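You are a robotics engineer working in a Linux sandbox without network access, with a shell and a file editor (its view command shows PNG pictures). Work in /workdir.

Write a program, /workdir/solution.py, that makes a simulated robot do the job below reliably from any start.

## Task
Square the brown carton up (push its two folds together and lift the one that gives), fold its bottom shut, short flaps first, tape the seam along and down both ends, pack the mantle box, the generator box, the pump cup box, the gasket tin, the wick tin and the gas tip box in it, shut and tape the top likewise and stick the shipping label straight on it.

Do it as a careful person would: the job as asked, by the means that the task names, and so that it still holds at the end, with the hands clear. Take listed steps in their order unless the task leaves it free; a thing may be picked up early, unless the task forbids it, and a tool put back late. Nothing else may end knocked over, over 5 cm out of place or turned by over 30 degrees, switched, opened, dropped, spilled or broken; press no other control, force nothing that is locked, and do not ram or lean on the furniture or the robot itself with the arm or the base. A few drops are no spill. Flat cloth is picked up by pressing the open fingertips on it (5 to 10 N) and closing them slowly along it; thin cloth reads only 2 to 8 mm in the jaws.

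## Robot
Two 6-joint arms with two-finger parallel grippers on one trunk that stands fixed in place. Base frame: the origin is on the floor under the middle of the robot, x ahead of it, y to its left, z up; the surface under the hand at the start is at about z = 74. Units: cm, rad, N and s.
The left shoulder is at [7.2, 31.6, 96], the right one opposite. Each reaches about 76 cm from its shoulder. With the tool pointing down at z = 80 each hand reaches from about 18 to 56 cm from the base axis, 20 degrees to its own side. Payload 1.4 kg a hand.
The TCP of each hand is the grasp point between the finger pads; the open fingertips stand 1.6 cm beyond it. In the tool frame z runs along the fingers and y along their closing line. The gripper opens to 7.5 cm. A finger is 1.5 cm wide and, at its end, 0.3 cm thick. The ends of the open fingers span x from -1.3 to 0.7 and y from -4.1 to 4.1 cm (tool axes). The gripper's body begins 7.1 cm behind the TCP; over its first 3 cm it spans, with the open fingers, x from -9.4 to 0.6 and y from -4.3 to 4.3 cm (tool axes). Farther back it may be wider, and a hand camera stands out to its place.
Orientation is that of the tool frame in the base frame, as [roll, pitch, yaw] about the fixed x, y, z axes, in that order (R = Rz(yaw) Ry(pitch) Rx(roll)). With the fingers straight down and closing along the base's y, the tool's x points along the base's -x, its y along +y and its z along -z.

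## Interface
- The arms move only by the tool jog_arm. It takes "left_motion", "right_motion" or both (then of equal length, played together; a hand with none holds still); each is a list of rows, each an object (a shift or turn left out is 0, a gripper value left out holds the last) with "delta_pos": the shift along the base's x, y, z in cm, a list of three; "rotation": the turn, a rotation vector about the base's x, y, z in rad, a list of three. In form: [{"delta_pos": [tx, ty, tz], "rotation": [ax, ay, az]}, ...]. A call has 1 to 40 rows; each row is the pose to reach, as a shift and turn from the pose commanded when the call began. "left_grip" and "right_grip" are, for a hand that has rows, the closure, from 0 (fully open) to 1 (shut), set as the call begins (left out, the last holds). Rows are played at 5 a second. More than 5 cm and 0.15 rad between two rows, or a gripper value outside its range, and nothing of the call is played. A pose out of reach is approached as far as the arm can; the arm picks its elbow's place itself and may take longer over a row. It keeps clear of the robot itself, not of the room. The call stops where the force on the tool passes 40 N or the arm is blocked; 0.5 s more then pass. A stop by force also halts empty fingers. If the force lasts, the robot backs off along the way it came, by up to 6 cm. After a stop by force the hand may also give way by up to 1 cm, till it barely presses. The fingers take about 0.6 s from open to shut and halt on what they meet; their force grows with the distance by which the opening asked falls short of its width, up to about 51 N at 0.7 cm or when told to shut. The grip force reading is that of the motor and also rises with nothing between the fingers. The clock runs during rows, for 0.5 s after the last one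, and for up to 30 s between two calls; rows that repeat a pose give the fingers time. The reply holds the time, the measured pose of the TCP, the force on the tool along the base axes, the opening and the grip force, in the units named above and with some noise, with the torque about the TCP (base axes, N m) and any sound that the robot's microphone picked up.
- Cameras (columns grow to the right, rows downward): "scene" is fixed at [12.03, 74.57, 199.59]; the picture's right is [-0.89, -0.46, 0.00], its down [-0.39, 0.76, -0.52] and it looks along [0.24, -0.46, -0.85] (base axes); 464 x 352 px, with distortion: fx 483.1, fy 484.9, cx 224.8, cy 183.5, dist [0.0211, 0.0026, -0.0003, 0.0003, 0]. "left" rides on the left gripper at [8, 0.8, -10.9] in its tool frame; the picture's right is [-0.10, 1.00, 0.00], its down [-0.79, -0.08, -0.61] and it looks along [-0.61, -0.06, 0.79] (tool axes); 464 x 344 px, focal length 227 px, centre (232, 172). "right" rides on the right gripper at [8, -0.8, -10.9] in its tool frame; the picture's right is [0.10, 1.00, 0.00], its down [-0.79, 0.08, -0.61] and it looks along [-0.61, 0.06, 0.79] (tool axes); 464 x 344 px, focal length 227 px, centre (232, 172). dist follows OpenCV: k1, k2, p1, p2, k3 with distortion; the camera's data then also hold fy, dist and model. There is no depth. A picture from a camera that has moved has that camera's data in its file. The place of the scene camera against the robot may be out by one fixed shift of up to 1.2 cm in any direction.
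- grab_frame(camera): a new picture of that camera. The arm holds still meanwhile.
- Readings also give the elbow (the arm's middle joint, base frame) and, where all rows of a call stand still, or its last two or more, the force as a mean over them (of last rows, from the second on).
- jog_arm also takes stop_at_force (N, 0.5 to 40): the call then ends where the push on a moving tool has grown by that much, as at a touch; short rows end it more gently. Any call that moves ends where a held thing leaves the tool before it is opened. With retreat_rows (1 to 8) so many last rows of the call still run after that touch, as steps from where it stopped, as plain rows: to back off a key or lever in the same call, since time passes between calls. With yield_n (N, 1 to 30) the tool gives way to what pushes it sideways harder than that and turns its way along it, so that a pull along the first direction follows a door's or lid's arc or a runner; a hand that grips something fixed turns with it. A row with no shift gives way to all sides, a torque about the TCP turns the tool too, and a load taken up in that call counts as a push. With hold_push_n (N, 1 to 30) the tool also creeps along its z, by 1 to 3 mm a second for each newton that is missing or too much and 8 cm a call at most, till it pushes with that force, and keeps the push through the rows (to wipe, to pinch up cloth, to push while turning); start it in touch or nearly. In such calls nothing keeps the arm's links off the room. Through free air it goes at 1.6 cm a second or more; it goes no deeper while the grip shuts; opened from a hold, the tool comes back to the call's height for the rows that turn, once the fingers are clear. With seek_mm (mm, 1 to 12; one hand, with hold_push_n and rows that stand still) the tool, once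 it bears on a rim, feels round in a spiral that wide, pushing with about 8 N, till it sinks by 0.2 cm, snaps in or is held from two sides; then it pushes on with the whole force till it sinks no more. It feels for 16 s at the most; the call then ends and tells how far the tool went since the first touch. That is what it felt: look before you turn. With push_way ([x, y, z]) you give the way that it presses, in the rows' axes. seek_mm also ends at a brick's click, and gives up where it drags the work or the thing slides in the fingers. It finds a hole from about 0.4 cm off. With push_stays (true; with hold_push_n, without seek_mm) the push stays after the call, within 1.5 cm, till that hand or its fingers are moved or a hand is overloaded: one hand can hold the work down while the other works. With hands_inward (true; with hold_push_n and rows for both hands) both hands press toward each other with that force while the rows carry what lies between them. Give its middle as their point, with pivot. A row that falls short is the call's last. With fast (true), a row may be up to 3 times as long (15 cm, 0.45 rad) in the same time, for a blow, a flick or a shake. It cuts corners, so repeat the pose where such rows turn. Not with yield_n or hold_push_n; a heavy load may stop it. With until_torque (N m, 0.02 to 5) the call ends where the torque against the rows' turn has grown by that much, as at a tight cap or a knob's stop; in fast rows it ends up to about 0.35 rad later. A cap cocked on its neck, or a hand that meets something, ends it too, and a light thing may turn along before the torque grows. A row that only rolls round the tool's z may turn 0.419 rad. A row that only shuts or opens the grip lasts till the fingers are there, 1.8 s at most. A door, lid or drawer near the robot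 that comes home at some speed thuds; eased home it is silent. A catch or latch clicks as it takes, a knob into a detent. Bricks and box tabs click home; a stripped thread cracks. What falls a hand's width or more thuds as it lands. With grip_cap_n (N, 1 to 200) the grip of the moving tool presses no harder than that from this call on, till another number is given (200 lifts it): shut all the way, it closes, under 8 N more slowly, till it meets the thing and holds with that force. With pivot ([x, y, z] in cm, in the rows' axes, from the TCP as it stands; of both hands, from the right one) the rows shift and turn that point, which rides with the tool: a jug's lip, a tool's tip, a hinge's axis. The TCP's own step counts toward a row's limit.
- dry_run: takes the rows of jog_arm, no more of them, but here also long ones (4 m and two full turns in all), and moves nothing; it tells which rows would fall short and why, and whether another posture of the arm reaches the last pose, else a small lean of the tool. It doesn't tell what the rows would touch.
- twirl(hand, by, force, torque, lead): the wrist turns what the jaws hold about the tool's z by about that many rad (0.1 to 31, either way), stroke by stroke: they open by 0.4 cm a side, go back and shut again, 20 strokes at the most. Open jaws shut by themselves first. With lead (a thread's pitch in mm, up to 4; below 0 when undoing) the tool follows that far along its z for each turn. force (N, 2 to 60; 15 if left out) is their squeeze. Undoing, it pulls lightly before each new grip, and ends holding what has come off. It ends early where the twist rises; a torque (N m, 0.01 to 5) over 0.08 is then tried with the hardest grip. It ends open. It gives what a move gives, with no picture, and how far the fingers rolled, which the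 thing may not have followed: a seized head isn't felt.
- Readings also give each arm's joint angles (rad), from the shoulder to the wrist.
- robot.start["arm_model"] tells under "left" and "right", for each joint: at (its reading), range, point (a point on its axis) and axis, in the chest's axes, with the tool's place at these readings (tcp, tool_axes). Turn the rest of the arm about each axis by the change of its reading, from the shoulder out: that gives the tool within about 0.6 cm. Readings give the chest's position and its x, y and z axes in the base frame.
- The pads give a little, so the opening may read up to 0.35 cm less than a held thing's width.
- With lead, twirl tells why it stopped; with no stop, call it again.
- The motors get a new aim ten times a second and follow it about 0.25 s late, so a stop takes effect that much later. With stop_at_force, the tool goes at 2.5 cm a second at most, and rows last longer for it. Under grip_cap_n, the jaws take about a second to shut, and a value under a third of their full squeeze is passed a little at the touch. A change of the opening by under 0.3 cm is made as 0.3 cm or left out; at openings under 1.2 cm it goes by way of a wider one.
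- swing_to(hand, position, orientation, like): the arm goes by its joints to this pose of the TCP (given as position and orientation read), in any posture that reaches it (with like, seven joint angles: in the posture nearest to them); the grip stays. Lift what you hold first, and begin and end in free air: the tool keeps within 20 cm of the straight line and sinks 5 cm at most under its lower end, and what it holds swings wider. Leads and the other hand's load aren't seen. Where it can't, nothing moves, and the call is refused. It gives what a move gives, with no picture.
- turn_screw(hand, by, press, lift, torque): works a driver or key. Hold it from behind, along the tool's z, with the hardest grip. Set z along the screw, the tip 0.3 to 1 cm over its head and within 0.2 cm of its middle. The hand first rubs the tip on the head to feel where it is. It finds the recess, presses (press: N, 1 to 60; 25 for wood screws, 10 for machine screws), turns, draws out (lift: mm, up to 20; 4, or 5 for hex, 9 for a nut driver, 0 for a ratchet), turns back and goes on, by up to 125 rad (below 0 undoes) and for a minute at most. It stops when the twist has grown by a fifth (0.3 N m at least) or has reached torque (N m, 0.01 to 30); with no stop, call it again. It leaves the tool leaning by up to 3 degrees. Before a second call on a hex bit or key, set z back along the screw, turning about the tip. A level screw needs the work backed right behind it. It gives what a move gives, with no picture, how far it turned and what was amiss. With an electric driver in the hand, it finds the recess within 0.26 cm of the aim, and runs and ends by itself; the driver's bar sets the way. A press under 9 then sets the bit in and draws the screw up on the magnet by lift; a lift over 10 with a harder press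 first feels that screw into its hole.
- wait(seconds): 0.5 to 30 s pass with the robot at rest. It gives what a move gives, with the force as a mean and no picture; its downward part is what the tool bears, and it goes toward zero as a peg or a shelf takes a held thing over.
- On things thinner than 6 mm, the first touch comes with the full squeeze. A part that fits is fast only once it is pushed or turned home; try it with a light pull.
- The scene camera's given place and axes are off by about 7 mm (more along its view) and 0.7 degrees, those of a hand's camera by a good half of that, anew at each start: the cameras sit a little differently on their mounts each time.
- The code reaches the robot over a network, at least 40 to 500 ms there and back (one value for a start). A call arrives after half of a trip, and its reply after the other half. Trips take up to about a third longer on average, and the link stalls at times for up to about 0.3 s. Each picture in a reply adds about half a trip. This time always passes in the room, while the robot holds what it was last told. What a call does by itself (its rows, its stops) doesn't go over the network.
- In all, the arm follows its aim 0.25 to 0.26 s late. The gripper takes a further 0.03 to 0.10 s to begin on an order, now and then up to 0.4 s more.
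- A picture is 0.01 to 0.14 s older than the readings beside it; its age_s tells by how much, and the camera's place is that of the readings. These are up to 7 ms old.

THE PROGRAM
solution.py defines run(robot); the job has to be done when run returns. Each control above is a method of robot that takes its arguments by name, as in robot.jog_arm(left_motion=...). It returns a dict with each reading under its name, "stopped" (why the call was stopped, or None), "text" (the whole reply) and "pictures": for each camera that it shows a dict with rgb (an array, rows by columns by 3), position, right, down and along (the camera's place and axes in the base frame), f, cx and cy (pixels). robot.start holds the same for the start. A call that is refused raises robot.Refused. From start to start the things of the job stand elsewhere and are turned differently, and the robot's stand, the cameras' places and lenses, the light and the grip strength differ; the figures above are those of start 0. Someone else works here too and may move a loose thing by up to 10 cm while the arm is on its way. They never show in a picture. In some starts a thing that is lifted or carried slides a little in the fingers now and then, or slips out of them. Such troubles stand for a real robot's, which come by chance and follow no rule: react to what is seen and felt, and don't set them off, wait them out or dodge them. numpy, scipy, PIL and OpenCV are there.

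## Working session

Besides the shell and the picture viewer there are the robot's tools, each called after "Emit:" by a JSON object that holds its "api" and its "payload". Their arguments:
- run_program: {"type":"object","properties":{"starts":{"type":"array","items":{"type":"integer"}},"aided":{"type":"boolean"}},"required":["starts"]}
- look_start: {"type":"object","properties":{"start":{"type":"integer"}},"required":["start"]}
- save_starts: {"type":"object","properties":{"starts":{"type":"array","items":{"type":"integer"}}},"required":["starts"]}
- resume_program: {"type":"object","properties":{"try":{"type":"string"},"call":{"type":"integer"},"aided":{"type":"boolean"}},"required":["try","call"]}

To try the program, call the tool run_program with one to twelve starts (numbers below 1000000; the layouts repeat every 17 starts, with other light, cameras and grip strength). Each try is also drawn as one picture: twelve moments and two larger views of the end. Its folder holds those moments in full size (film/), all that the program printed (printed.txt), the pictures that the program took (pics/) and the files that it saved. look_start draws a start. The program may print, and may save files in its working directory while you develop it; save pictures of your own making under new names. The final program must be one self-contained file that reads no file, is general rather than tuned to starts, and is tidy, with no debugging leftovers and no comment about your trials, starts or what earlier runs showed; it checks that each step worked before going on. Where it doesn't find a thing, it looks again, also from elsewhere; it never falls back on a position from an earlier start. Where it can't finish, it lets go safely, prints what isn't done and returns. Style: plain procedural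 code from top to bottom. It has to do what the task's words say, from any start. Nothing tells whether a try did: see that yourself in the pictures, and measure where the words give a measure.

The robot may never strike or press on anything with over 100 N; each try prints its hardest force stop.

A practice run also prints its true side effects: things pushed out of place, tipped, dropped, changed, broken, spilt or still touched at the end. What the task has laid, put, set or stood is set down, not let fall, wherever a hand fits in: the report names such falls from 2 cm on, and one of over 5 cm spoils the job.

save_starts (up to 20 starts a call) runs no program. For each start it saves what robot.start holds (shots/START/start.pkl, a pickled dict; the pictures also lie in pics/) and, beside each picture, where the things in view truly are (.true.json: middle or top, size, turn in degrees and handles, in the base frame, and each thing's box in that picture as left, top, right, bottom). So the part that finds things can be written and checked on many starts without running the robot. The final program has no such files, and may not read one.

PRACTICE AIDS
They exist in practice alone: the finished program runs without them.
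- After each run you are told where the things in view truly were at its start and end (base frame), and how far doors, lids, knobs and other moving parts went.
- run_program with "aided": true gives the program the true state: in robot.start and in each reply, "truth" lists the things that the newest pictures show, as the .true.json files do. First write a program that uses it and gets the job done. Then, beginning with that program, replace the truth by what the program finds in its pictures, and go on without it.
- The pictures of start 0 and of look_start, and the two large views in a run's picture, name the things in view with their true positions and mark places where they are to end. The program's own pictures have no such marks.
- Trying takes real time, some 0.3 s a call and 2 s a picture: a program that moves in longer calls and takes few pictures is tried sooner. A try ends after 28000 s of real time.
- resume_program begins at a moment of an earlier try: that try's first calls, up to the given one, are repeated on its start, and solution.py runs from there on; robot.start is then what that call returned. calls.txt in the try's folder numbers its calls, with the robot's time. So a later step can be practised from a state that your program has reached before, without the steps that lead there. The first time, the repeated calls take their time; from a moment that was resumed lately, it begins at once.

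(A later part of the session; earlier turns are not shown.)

```bash
cd /workdir; ls; wc -l p/*.py solution.py
```

```text
__pycache__
an1.py
an10.py
an11.py
an12.py
an13.py
an14.py
an15.py
an16.py
an17.py
an18.py
an19.py
an2.py
an20.py
an21.py
an22.py
an3.py
an4.py
an5.py
an6.py
an7.py
an8.py
an9.py
build.py
c0.py
c1.py
c2.py
c3.py
c4.py
c5.py
col.py
cset.py
d1.py
dev.py
dry2.pkl
e1.png
e1.py
e10.py
e11.py
e12.py
e13.py
e14.py
e15.py
e16.py
e17.py
e2.png
e2.py
e20.py
e3.py
e30.png
e4.py
e45.png
e5.py
e6.py
e60.png
e7.py
e8.py
e9.py
extra.py
fake.py
fake_extra.py
fk.sh
h.png
h0.png
h1.png
j_cal.py
job.py
job_a.py
job_b.py
kin.py
lay.py
lc.sh
lg.py
lg.sh
lib0.py
lib1.py
lib2.py
mk.py
mk.sh
mont.py
mosaic.py
off.py
ov.py
p
par.sh
pic.py
pics
rows.py
runs
shots
solution.py
start0
sub.py
t.py
t0.png
t1.png
t2.png
t2.py
t3.png
tabs.py
v
warp.py
   209 p/p1_geometry.py
   187 p/p2_motion.py
   160 p/p3_views.py
   178 p/p4_fit.py
    80 p/p5_things.py
   203 p/p6_job.py
   224 p/p7_fold.py
   230 p/p8_tape.py
   196 p/p9_pack.py
    70 p/pa_label.py
    49 p/pz_run.py
  1850 solution.py
  3636 total
```

```bash
cd /workdir; cat p/p1_geometry.py p/p2_motion.py
```

```text
"""Set up a flat carton, tape its bottom, pack the order, tape its top and label it.

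Lengths are in cm, forces in N, angles in degrees (joint angles in rad). A pose is a point and a matrix whose
columns are the tool's axes; a waypoint is a pose, optionally with the force that the hand is to exert there.
"""
import math
import re

import cv2
import numpy as np

X, Y, Z = np.eye(3)
ZERO = np.zeros(3)
SIDE = {'left': 1.0, 'right': -1.0}
TABLE = 74.0
BOARD = 75.2                      # top of the two boards
HALF_LENGTH, HALF_WIDTH, HEIGHT = 11.0, 7.5, 10.1      # inside of the carton
FLAP, CARD = 7.5, 0.35


class Trouble(Exception):
    """A step did not work."""


# ---------------------------------------------------------------- geometry

def vec(*values):
    return np.array(values, float)


def unit(v):
    return v / np.linalg.norm(v)


def level(v):
    return v * (1, 1, 0)


def sin(degrees):
    return math.sin(math.radians(degrees))


def cos(degrees):
    return math.cos(math.radians(degrees))


def cross(a, b):
    return vec(a[1] * b[2] - a[2] * b[1], a[2] * b[0] - a[0] * b[2], a[0] * b[1] - a[1] * b[0])


def rotation(vector):
    return cv2.Rodrigues(np.asarray(vector, float))[0]


def turn(axis, degrees):
    return rotation(unit(axis) * math.radians(degrees))


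def between(A, B):
    """Rotation vector that takes the axes A to the axes B."""
    return cv2.Rodrigues(B @ A.T)[0].ravel()


def tool(z, x):
    """Axes with the given z, and with x as near to the given one as can be."""
    z = unit(z)
    x = unit(x - z * (x @ z))
    return np.array([x, cross(z, x), z]).T


def tilted(toward, degrees):
    """Straight down, leant toward a level direction."""
    return toward * sin(degrees) - Z * cos(degrees)


def direction(degrees):
    return vec(cos(degrees), sin(degrees), 0)


def heading(v):
    return math.degrees(math.atan2(v[1], v[0]))


def wrapped(angle, period=360):
    return (angle + period / 2) % period - period / 2


# ---------------------------------------------------------------- the arms

LOW = vec(-2.58, -1.536, 0.27, -1.536, 0.035, -2.06)
HIGH = vec(3.02, 2.06, 3.054, 1.536, 3.107, 2.06)
UPPER_ARM, FOREARM, FOREARM_ANGLE = 26.4, math.hypot(24.5, 6), math.atan2(6, 24.5)
FLANGE = np.array([-Z, Y, X]).T
STIFFNESS = vec(80, 80, 80, 10, 10, 10)                      # of the motors, N m / rad
FRICTION = vec(4.5, 13, 9, 5, 5, 7) / 1000                   # lag that it causes, rad
FLEX = np.radians([0.06, 0.06, 0.05, 0.25, 0.75, 0.65])      # give behind the encoders, rad / N m
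PLAY = np.radians([0, 0.06, 0.02, 0.16, 0.15, 0.06])
LINK_WEIGHTS = vec(14.4, 9.6, 4.6, 3.9, 7.4)
HAND_CAPSULES = np.array([[4.01, -6.49, -3.39, -8.55, 5.74, -0.46, 0.21], [-4.43, 0.57, -7.07, -2.34, 0.46, -16.74, 0.73],
                          [3.52, 1.25, -8.02, 11.33, 0.02, -11.65, 0.6], [-6, -10.24, -11.95, -0.4, 7.65, -9.77, 0.85],
                          [1.47, -1.59, 7.25, -6.7, -4.31, -4.29, 0.54], [-10.36, -5.82, -10.33, -13.29, 4.26, -13.87, 0.59]])

joint_error = {hand: np.zeros(6) for hand in SIDE}           # true angle less its reading, found by calibrate()
base_error = {hand: ZERO for hand in SIDE}                   # shift of the whole arm, likewise
mount_error = {hand: np.zeros(6) for hand in SIDE}           # shift and turn of the hand's camera, likewise


def shoulder(hand):
    return vec(6, 30 * SIDE[hand], 96) + base_error[hand]


def outward(hand, p):
    return unit(level(p - shoulder(hand)))


def forward(hand, q):
    """TCP, tool axes, and a point on and the axis of each joint."""
    s = SIDE[hand]
    chain = [(shoulder(hand), -s * Z, q[0]), (2 * X, Y, q[1]), (UPPER_ARM * Z, Y, q[2] - math.pi / 2),
             (vec(24.5, 0, 6), Y, q[3]), (7.4 * X, s * Z, q[4] - math.pi / 2), (ZERO, -s * X, q[5])]
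    p, R, points, axes = ZERO, np.eye(3), [], []
    for offset, axis, angle in chain:
        p = p + R @ offset
        points.append(p)
        axes.append(R @ axis)
        R = R @ rotation(axis * angle)
    return p + R @ vec(16.63, 0, -4.4), R @ FLANGE, np.array(points), np.array(axes)


def inverse(hand, p, R):
    """Joint angles for a pose; the elbow's goes on below its limit where the pose is too far."""
    s = SIDE[hand]
    d = p - 16.63 * R[:, 2] - 4.4 * R[:, 0] - shoulder(hand)
    swing = math.atan2(d[1], d[0])
    M = rotation(-swing * Z) @ R @ FLANGE.T
    pitch = math.atan2(-M[2, 0], M[0, 0])
    r, z = math.hypot(d[0], d[1]) - 2 - 7.4 * math.cos(pitch), d[2] + 7.4 * math.sin(pitch)
    c = (r * r + z * z - UPPER_ARM ** 2 - FOREARM ** 2) / (2 * UPPER_ARM * FOREARM)
    bend = math.acos(max(c, -1)) if c < 1 else 3 * (1 - c)
    lift = math.atan2(r, z) - math.atan2(FOREARM * math.sin(bend), UPPER_ARM + FOREARM * math.cos(bend))
    elbow = bend + FOREARM_ANGLE
    return vec(-s * swing, lift, elbow, wrapped(pitch - lift - elbow + math.pi / 2, 2 * math.pi),
               math.pi / 2 + s * math.asin(min(1, max(-1, M[1, 0]))), -s * math.atan2(-M[1, 2], M[1, 1]))


def jacobian(hand, q):
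    """Joint torques per unit of force (N) and torque (N m) at the TCP."""
    p, _, points, axes = forward(hand, q)
    return np.hstack([np.cross(axes, p - points) / 100, axes])


def own_weight(hand, q):
    """Joint torques from the arm's weight."""
    p, R, points, axes = forward(hand, q)
    centres = np.vstack([(points[1:4] + points[2:5]) / 2, points[4], p + R @ vec(-3.5, 0, -10)])
    moments = (centres - points[:, None]) * (np.triu(np.ones((6, 5)), -1) * LINK_WEIGHTS)[..., None]
    return (axes * np.cross(moments.sum(1), -Z)).sum(1) / 100


def give(torques):
    return FLEX * torques + PLAY * np.tanh(torques / 0.05)


def stand_room(hand, q):
    """How far the camera and the wrist stay off the robot's stand and the upper arm, beyond what the controller insists on."""
    p, R, points, _ = forward(hand, q)
    camera, upper_arm = p + R @ vec(8, 0, -10.9), unit(points[2] - points[1])
    along = np.clip((camera - points[1]) @ upper_arm, 0, UPPER_ARM)
    parts = np.vstack([camera, points[3:5]]) - base_error[hand]
    return min(np.linalg.norm(camera - points[1] - along * upper_arm) - np.interp(along, (5, 8), (7.6, 6.7)),
               *(np.hypot(np.maximum(parts[:, 0] - 14.7, 0), np.maximum(parts[:, 2] - 85, 0)) - (4.3, 6.3, 5.4)))


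def margin(hand, p, R, *_):
    """How far a pose stays inside the joints' ranges and off the robot's stand, in rad or tens of cm."""
    q = inverse(hand, p, R)
    read = q - joint_error[hand]
    joints = np.minimum(np.minimum(q, read) - LOW, HIGH - np.maximum(q, read))
    joints[2] *= 0.25 if joints[2] > 0 else 1
    return min(joints.min(), stand_room(hand, read) / 10)


def lean(hand, p, R, wanted=0.09):
    """The axes R, leant away from the shoulder by as little as it takes to reach p."""
    axis, options = cross(outward(hand, p), Z), []
    for angle in range(0, 62, 2):
        room = margin(hand, p, turn(axis, angle) @ R)
        options.append((min(room, wanted) - 0.0015 * angle, angle))
        if room > wanted:
            break
    return turn(axis, max(options)[1]) @ R


def clearance(poses):
    """Room between the two arms, at commanded poses, beyond what the controller insists on."""
    parts = []
    for hand, (p, R, *_) in poses.items():
        p, joints = p - base_error[hand], forward(hand, inverse(hand, p, R))[2] - base_error[hand]
        mirror = vec(1, SIDE[hand], 1)
        parts.append((np.vstack([p + HAND_CAPSULES[:, :3] * mirror @ R.T, joints[1:4]]),
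                      np.vstack([p + HAND_CAPSULES[:, 3:6] * mirror @ R.T, joints[2:5]]),
                      np.r_[HAND_CAPSULES[:, 6], 5.72, 4.06, 2.71]))
    (a, b, r1), (c, d, r2) = parts
    u, v, w = (b - a)[:, None], d - c, a[:, None] - c
    uu, uv, vv, uw, vw = ((m * n).sum(-1) for m, n in ((u, u), (u, v), (v, v), (u, w), (v, w)))
    s = np.clip((uv * vw - vv * uw) / (uu * vv - uv * uv + 1e-9), 0, 1)
    t = np.clip((uv * s + vw) / vv, 0, 1)
    s = np.clip((uv * t - uw) / uu, 0, 1)
    return (np.linalg.norm(w + s[..., None] * u - t[..., None] * v, axis=-1) - r1[:, None] - r2).min()


# ---------------------------------------------------------------- moving

OPEN = 7.5
MOST_LAG = 7.0                    # farther behind its command than this, an arm soon counts as blocked
TIP = vec(-0.3, 0, 1.55)          # end of the shut fingers, in the tool's axes
link = {}                         # the robot and its newest reply
heard = []                        # sounds that the robot has reported
command, aim = {}, {}             # per hand: the pose last commanded, and the true waypoint that it was to bring about
lag, bias = {}, {}                # per hand: joint angles added to commands against friction and what else is missed
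load = {hand: (0, ZERO, ZERO) for hand in SIDE}              # weight held, its centre, and the point that does the pushing
borne = {hand: 0.0 for hand in SIDE}                         # as much of that weight as the hand has taken up


def readings(hand):
    return np.delete(link['reply'][hand + '_joint angles'], 2)


def width(hand):
    return link['reply'][hand + '_gripper_width']


def torques(hand, q, R, force):
    """What the joints give to exert a force and bear the load."""
    _, centre, tip = load[hand]
    weight = borne[hand] * Z
    return jacobian(hand, q) @ np.r_[force + weight, (cross(R @ centre, weight) + cross(R @ tip, force)) / 100]


def strain(hand):
    """Joint torques as the motors' lag behind their command shows them."""
    behind = inverse(hand, *command[hand]) - readings(hand)
    return STIFFNESS * (behind - np.clip(behind, -0.7 * FRICTION, 0.7 * FRICTION))


def pose(hand):
    """Where the hand truly is."""
    q = readings(hand)
    return forward(hand, q + joint_error[hand] + give(own_weight(hand, q) - strain(hand)))[:2]


def effort(hand):
    """The force that the hand exerts."""
    q = readings(hand)
    R = forward(hand, q)[1]
    idle = torques(hand, q, R, ZERO)
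    J = np.array([torques(hand, q, R, axis) - idle for axis in np.eye(3)]).T
    doubt = STIFFNESS * FRICTION
    return np.linalg.lstsq(J / doubt[:, None], (strain(hand) - idle) / doubt, rcond=None)[0]


def restart(hand):
    """Take the hand's present pose as its command, as the robot does after a stop."""
    command[hand] = forward(hand, readings(hand))[:2]
    aim[hand] = pose(hand) + (ZERO,)
    lag[hand], bias[hand], borne[hand] = np.zeros(6), np.zeros(6), 0.0


def blend(a, b, part):
    """The pose or waypoint that lies a part of the way from a to b."""
    return (a[0] + part * (b[0] - a[0]), rotation(part * between(a[1], b[1])) @ a[1],
            *[f + part * (g - f) for f, g in zip(a[2:], b[2:])])


def divide(start, goals, shift, angle):
    """Steps from start through the goals (each a pose or waypoint per hand), none longer than given."""
    steps = []
    for goal in goals:
        count = math.ceil(max(1e-6, *[max(np.linalg.norm(b[0] - a[0]) / shift, np.linalg.norm(between(a[1], b[1])) / angle,
                                          *[np.linalg.norm(g - f) / 1.8 for f, g in zip(a[2:], b[2:])])
                                      for a, b in ((start[hand], goal[hand]) for hand in goal)]))
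        steps += [{hand: blend(start[hand], goal[hand], k / count) for hand in goal} for k in range(1, count + 1)]
        start = goal
    return steps


def command_for(hand, waypoint):
    """The pose to command next so that the soft arm truly comes to the waypoint."""
    p, R, force = waypoint
    q = inverse(hand, p, R)
    lag[hand] = np.clip(lag[hand] + 4 * (q - inverse(hand, *aim[hand][:2])), -FRICTION, FRICTION)
    borne[hand] += np.clip(load[hand][0] - borne[hand], -0.7, 0.7)
    aim[hand] = waypoint
    given = torques(hand, q, R, force)
    given *= MOST_LAG / max(MOST_LAG, 100 * np.linalg.norm(jacobian(hand, q)[:, :3].T @ (given / STIFFNESS)))
    q = q - joint_error[hand] - give(own_weight(hand, q) - given) + given / STIFFNESS + lag[hand] + bias[hand]
    return forward(hand, np.clip(q, LOW + 0.005, HIGH - 0.005))[:2]


def realign(hand):
    """After rows that fell short, make the robot's command the one on record again."""
    p, R = command[hand]
    angles = [math.atan2(R[2, 1], R[2, 2]), -math.asin(R[2, 0]), math.atan2(R[1, 0], R[0, 0])]
    try:
        link['reply'] = link['robot'].swing_to(hand=hand, position=(p - base_error[hand]).tolist(), orientation=angles,
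                                               like=list(link['reply'][hand + '_joint angles']))
    except link['robot'].Refused:
        restart(hand)


def play(poses, jaws, options):
    """Have the robot go through the poses. Tells whether it got to their end, or nearly."""
    hands, missed = list(poses[0]), 0
    while poses and missed < 2.5:
        call = dict(options, **{hand + '_grip': float(1 - opening / OPEN) for hand, opening in jaws.items()})
        for hand in hands:
            p, R = command[hand]
            call[hand + '_motion'] = [{'delta_pos': (one[hand][0] - p).tolist(), 'rotation': between(R, one[hand][1]).tolist()}
                                      for one in poses[:40]]
        reply = link['reply'] = link['robot'].jog_arm(**call)
        heard.extend(re.findall(r'\w+', reply['text'].partition('heard:')[2].partition('\n')[0]))
        if reply['stopped']:
            for hand in SIDE:
                restart(hand)
            return False
        short = re.search(r'row (\d+): .*short by ([\d.]+) cm', reply['text'])
        played = int(short[1]) if short else min(len(poses), 40)
        missed += 0.2 + float(short[2]) if short else 0
        command.update(poses[played - 1])
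        poses = poses[played:]
    for hand in hands if missed else ():
        if missed >= 2.5:
            restart(hand)
        realign(hand)
    return missed < 2.5


def move(paths, step=2.6, angle=0.08, jaws=None, hold=0, **options):
    """Take one hand or both through as many waypoints each. Tells whether they got through without a stop."""
    goals = [{hand: (*w, ZERO)[:3] for hand, w in zip(paths, ways)} for ways in zip(*paths.values())]
    steps = divide(aim, goals, step, angle)
    if min(margin(hand, *w) for one in steps for hand, w in one.items()) < -0.15:
        raise Trouble('a pose is out of reach')
    poses = [{hand: command_for(hand, w) for hand, w in one.items()} for one in steps + steps[-1:] * hold]
    return play(divide(command, poses, 4.8, 0.145), jaws or {}, options)


def go(hand, *waypoints, jaws=None, **options):
    return move({hand: waypoints}, jaws=None if jaws is None else {hand: jaws}, **options)


def grip(hand, opening, hold=3, **options):
    return go(hand, aim[hand], jaws=opening, hold=hold, **options)


def settle(hand, tolerance=0.12):
    """In free air, correct what the hand has fallen short of its aim."""
    for _ in range(2):
        p, R = pose(hand)
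        if np.linalg.norm(p - aim[hand][0]) < tolerance:
            return
        miss = inverse(hand, *aim[hand][:2]) - inverse(hand, p, R)
        push = np.where(np.abs(miss) > 0.002, np.sign(miss) * FRICTION, lag[hand])
        bias[hand] = bias[hand] + np.where(push * lag[hand] > 0, miss, 0)
        lag[hand] = push
        go(hand, aim[hand], hold=1)


def tipped(p, R, force=ZERO):
    """The waypoint that puts the fingertips, or the middle between them, at p."""
    return p - R @ TIP, R, force


def leaning(hand, p, R, force=ZERO):
    """The same, with the axes leant as far as reaching there takes."""
    return tipped(p, lean(hand, p - R @ TIP, R), force)


def both(*stages, **options):
    """Move both hands; each stage is a function that gives a hand's waypoint."""
    return move({hand: [stage(hand) for stage in stages] for hand in SIDE}, **options)


def by_joints(hand, *poses, count=6):
    """Waypoints from the first of the poses through the others, evenly spaced in the joints."""
    angles = [inverse(hand, *one[:2]) for one in poses]
    return [forward(hand, a + (b - a) * k / count)[:2] for a, b in zip(angles, angles[1:]) for k in range(1, count + 1)]


def parked(hand):
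    return vec(32, 28 * SIDE[hand], 103), tool(vec(0.35, -0.2 * SIDE[hand], -1), -X)


def swing(goals, **options):
    """Move hands quickly by their joints; goals holds as many poses for each."""
    return move({hand: by_joints(hand, aim[hand], *poses) for hand, poses in goals.items()}, step=3.5, angle=0.12, **options)
```

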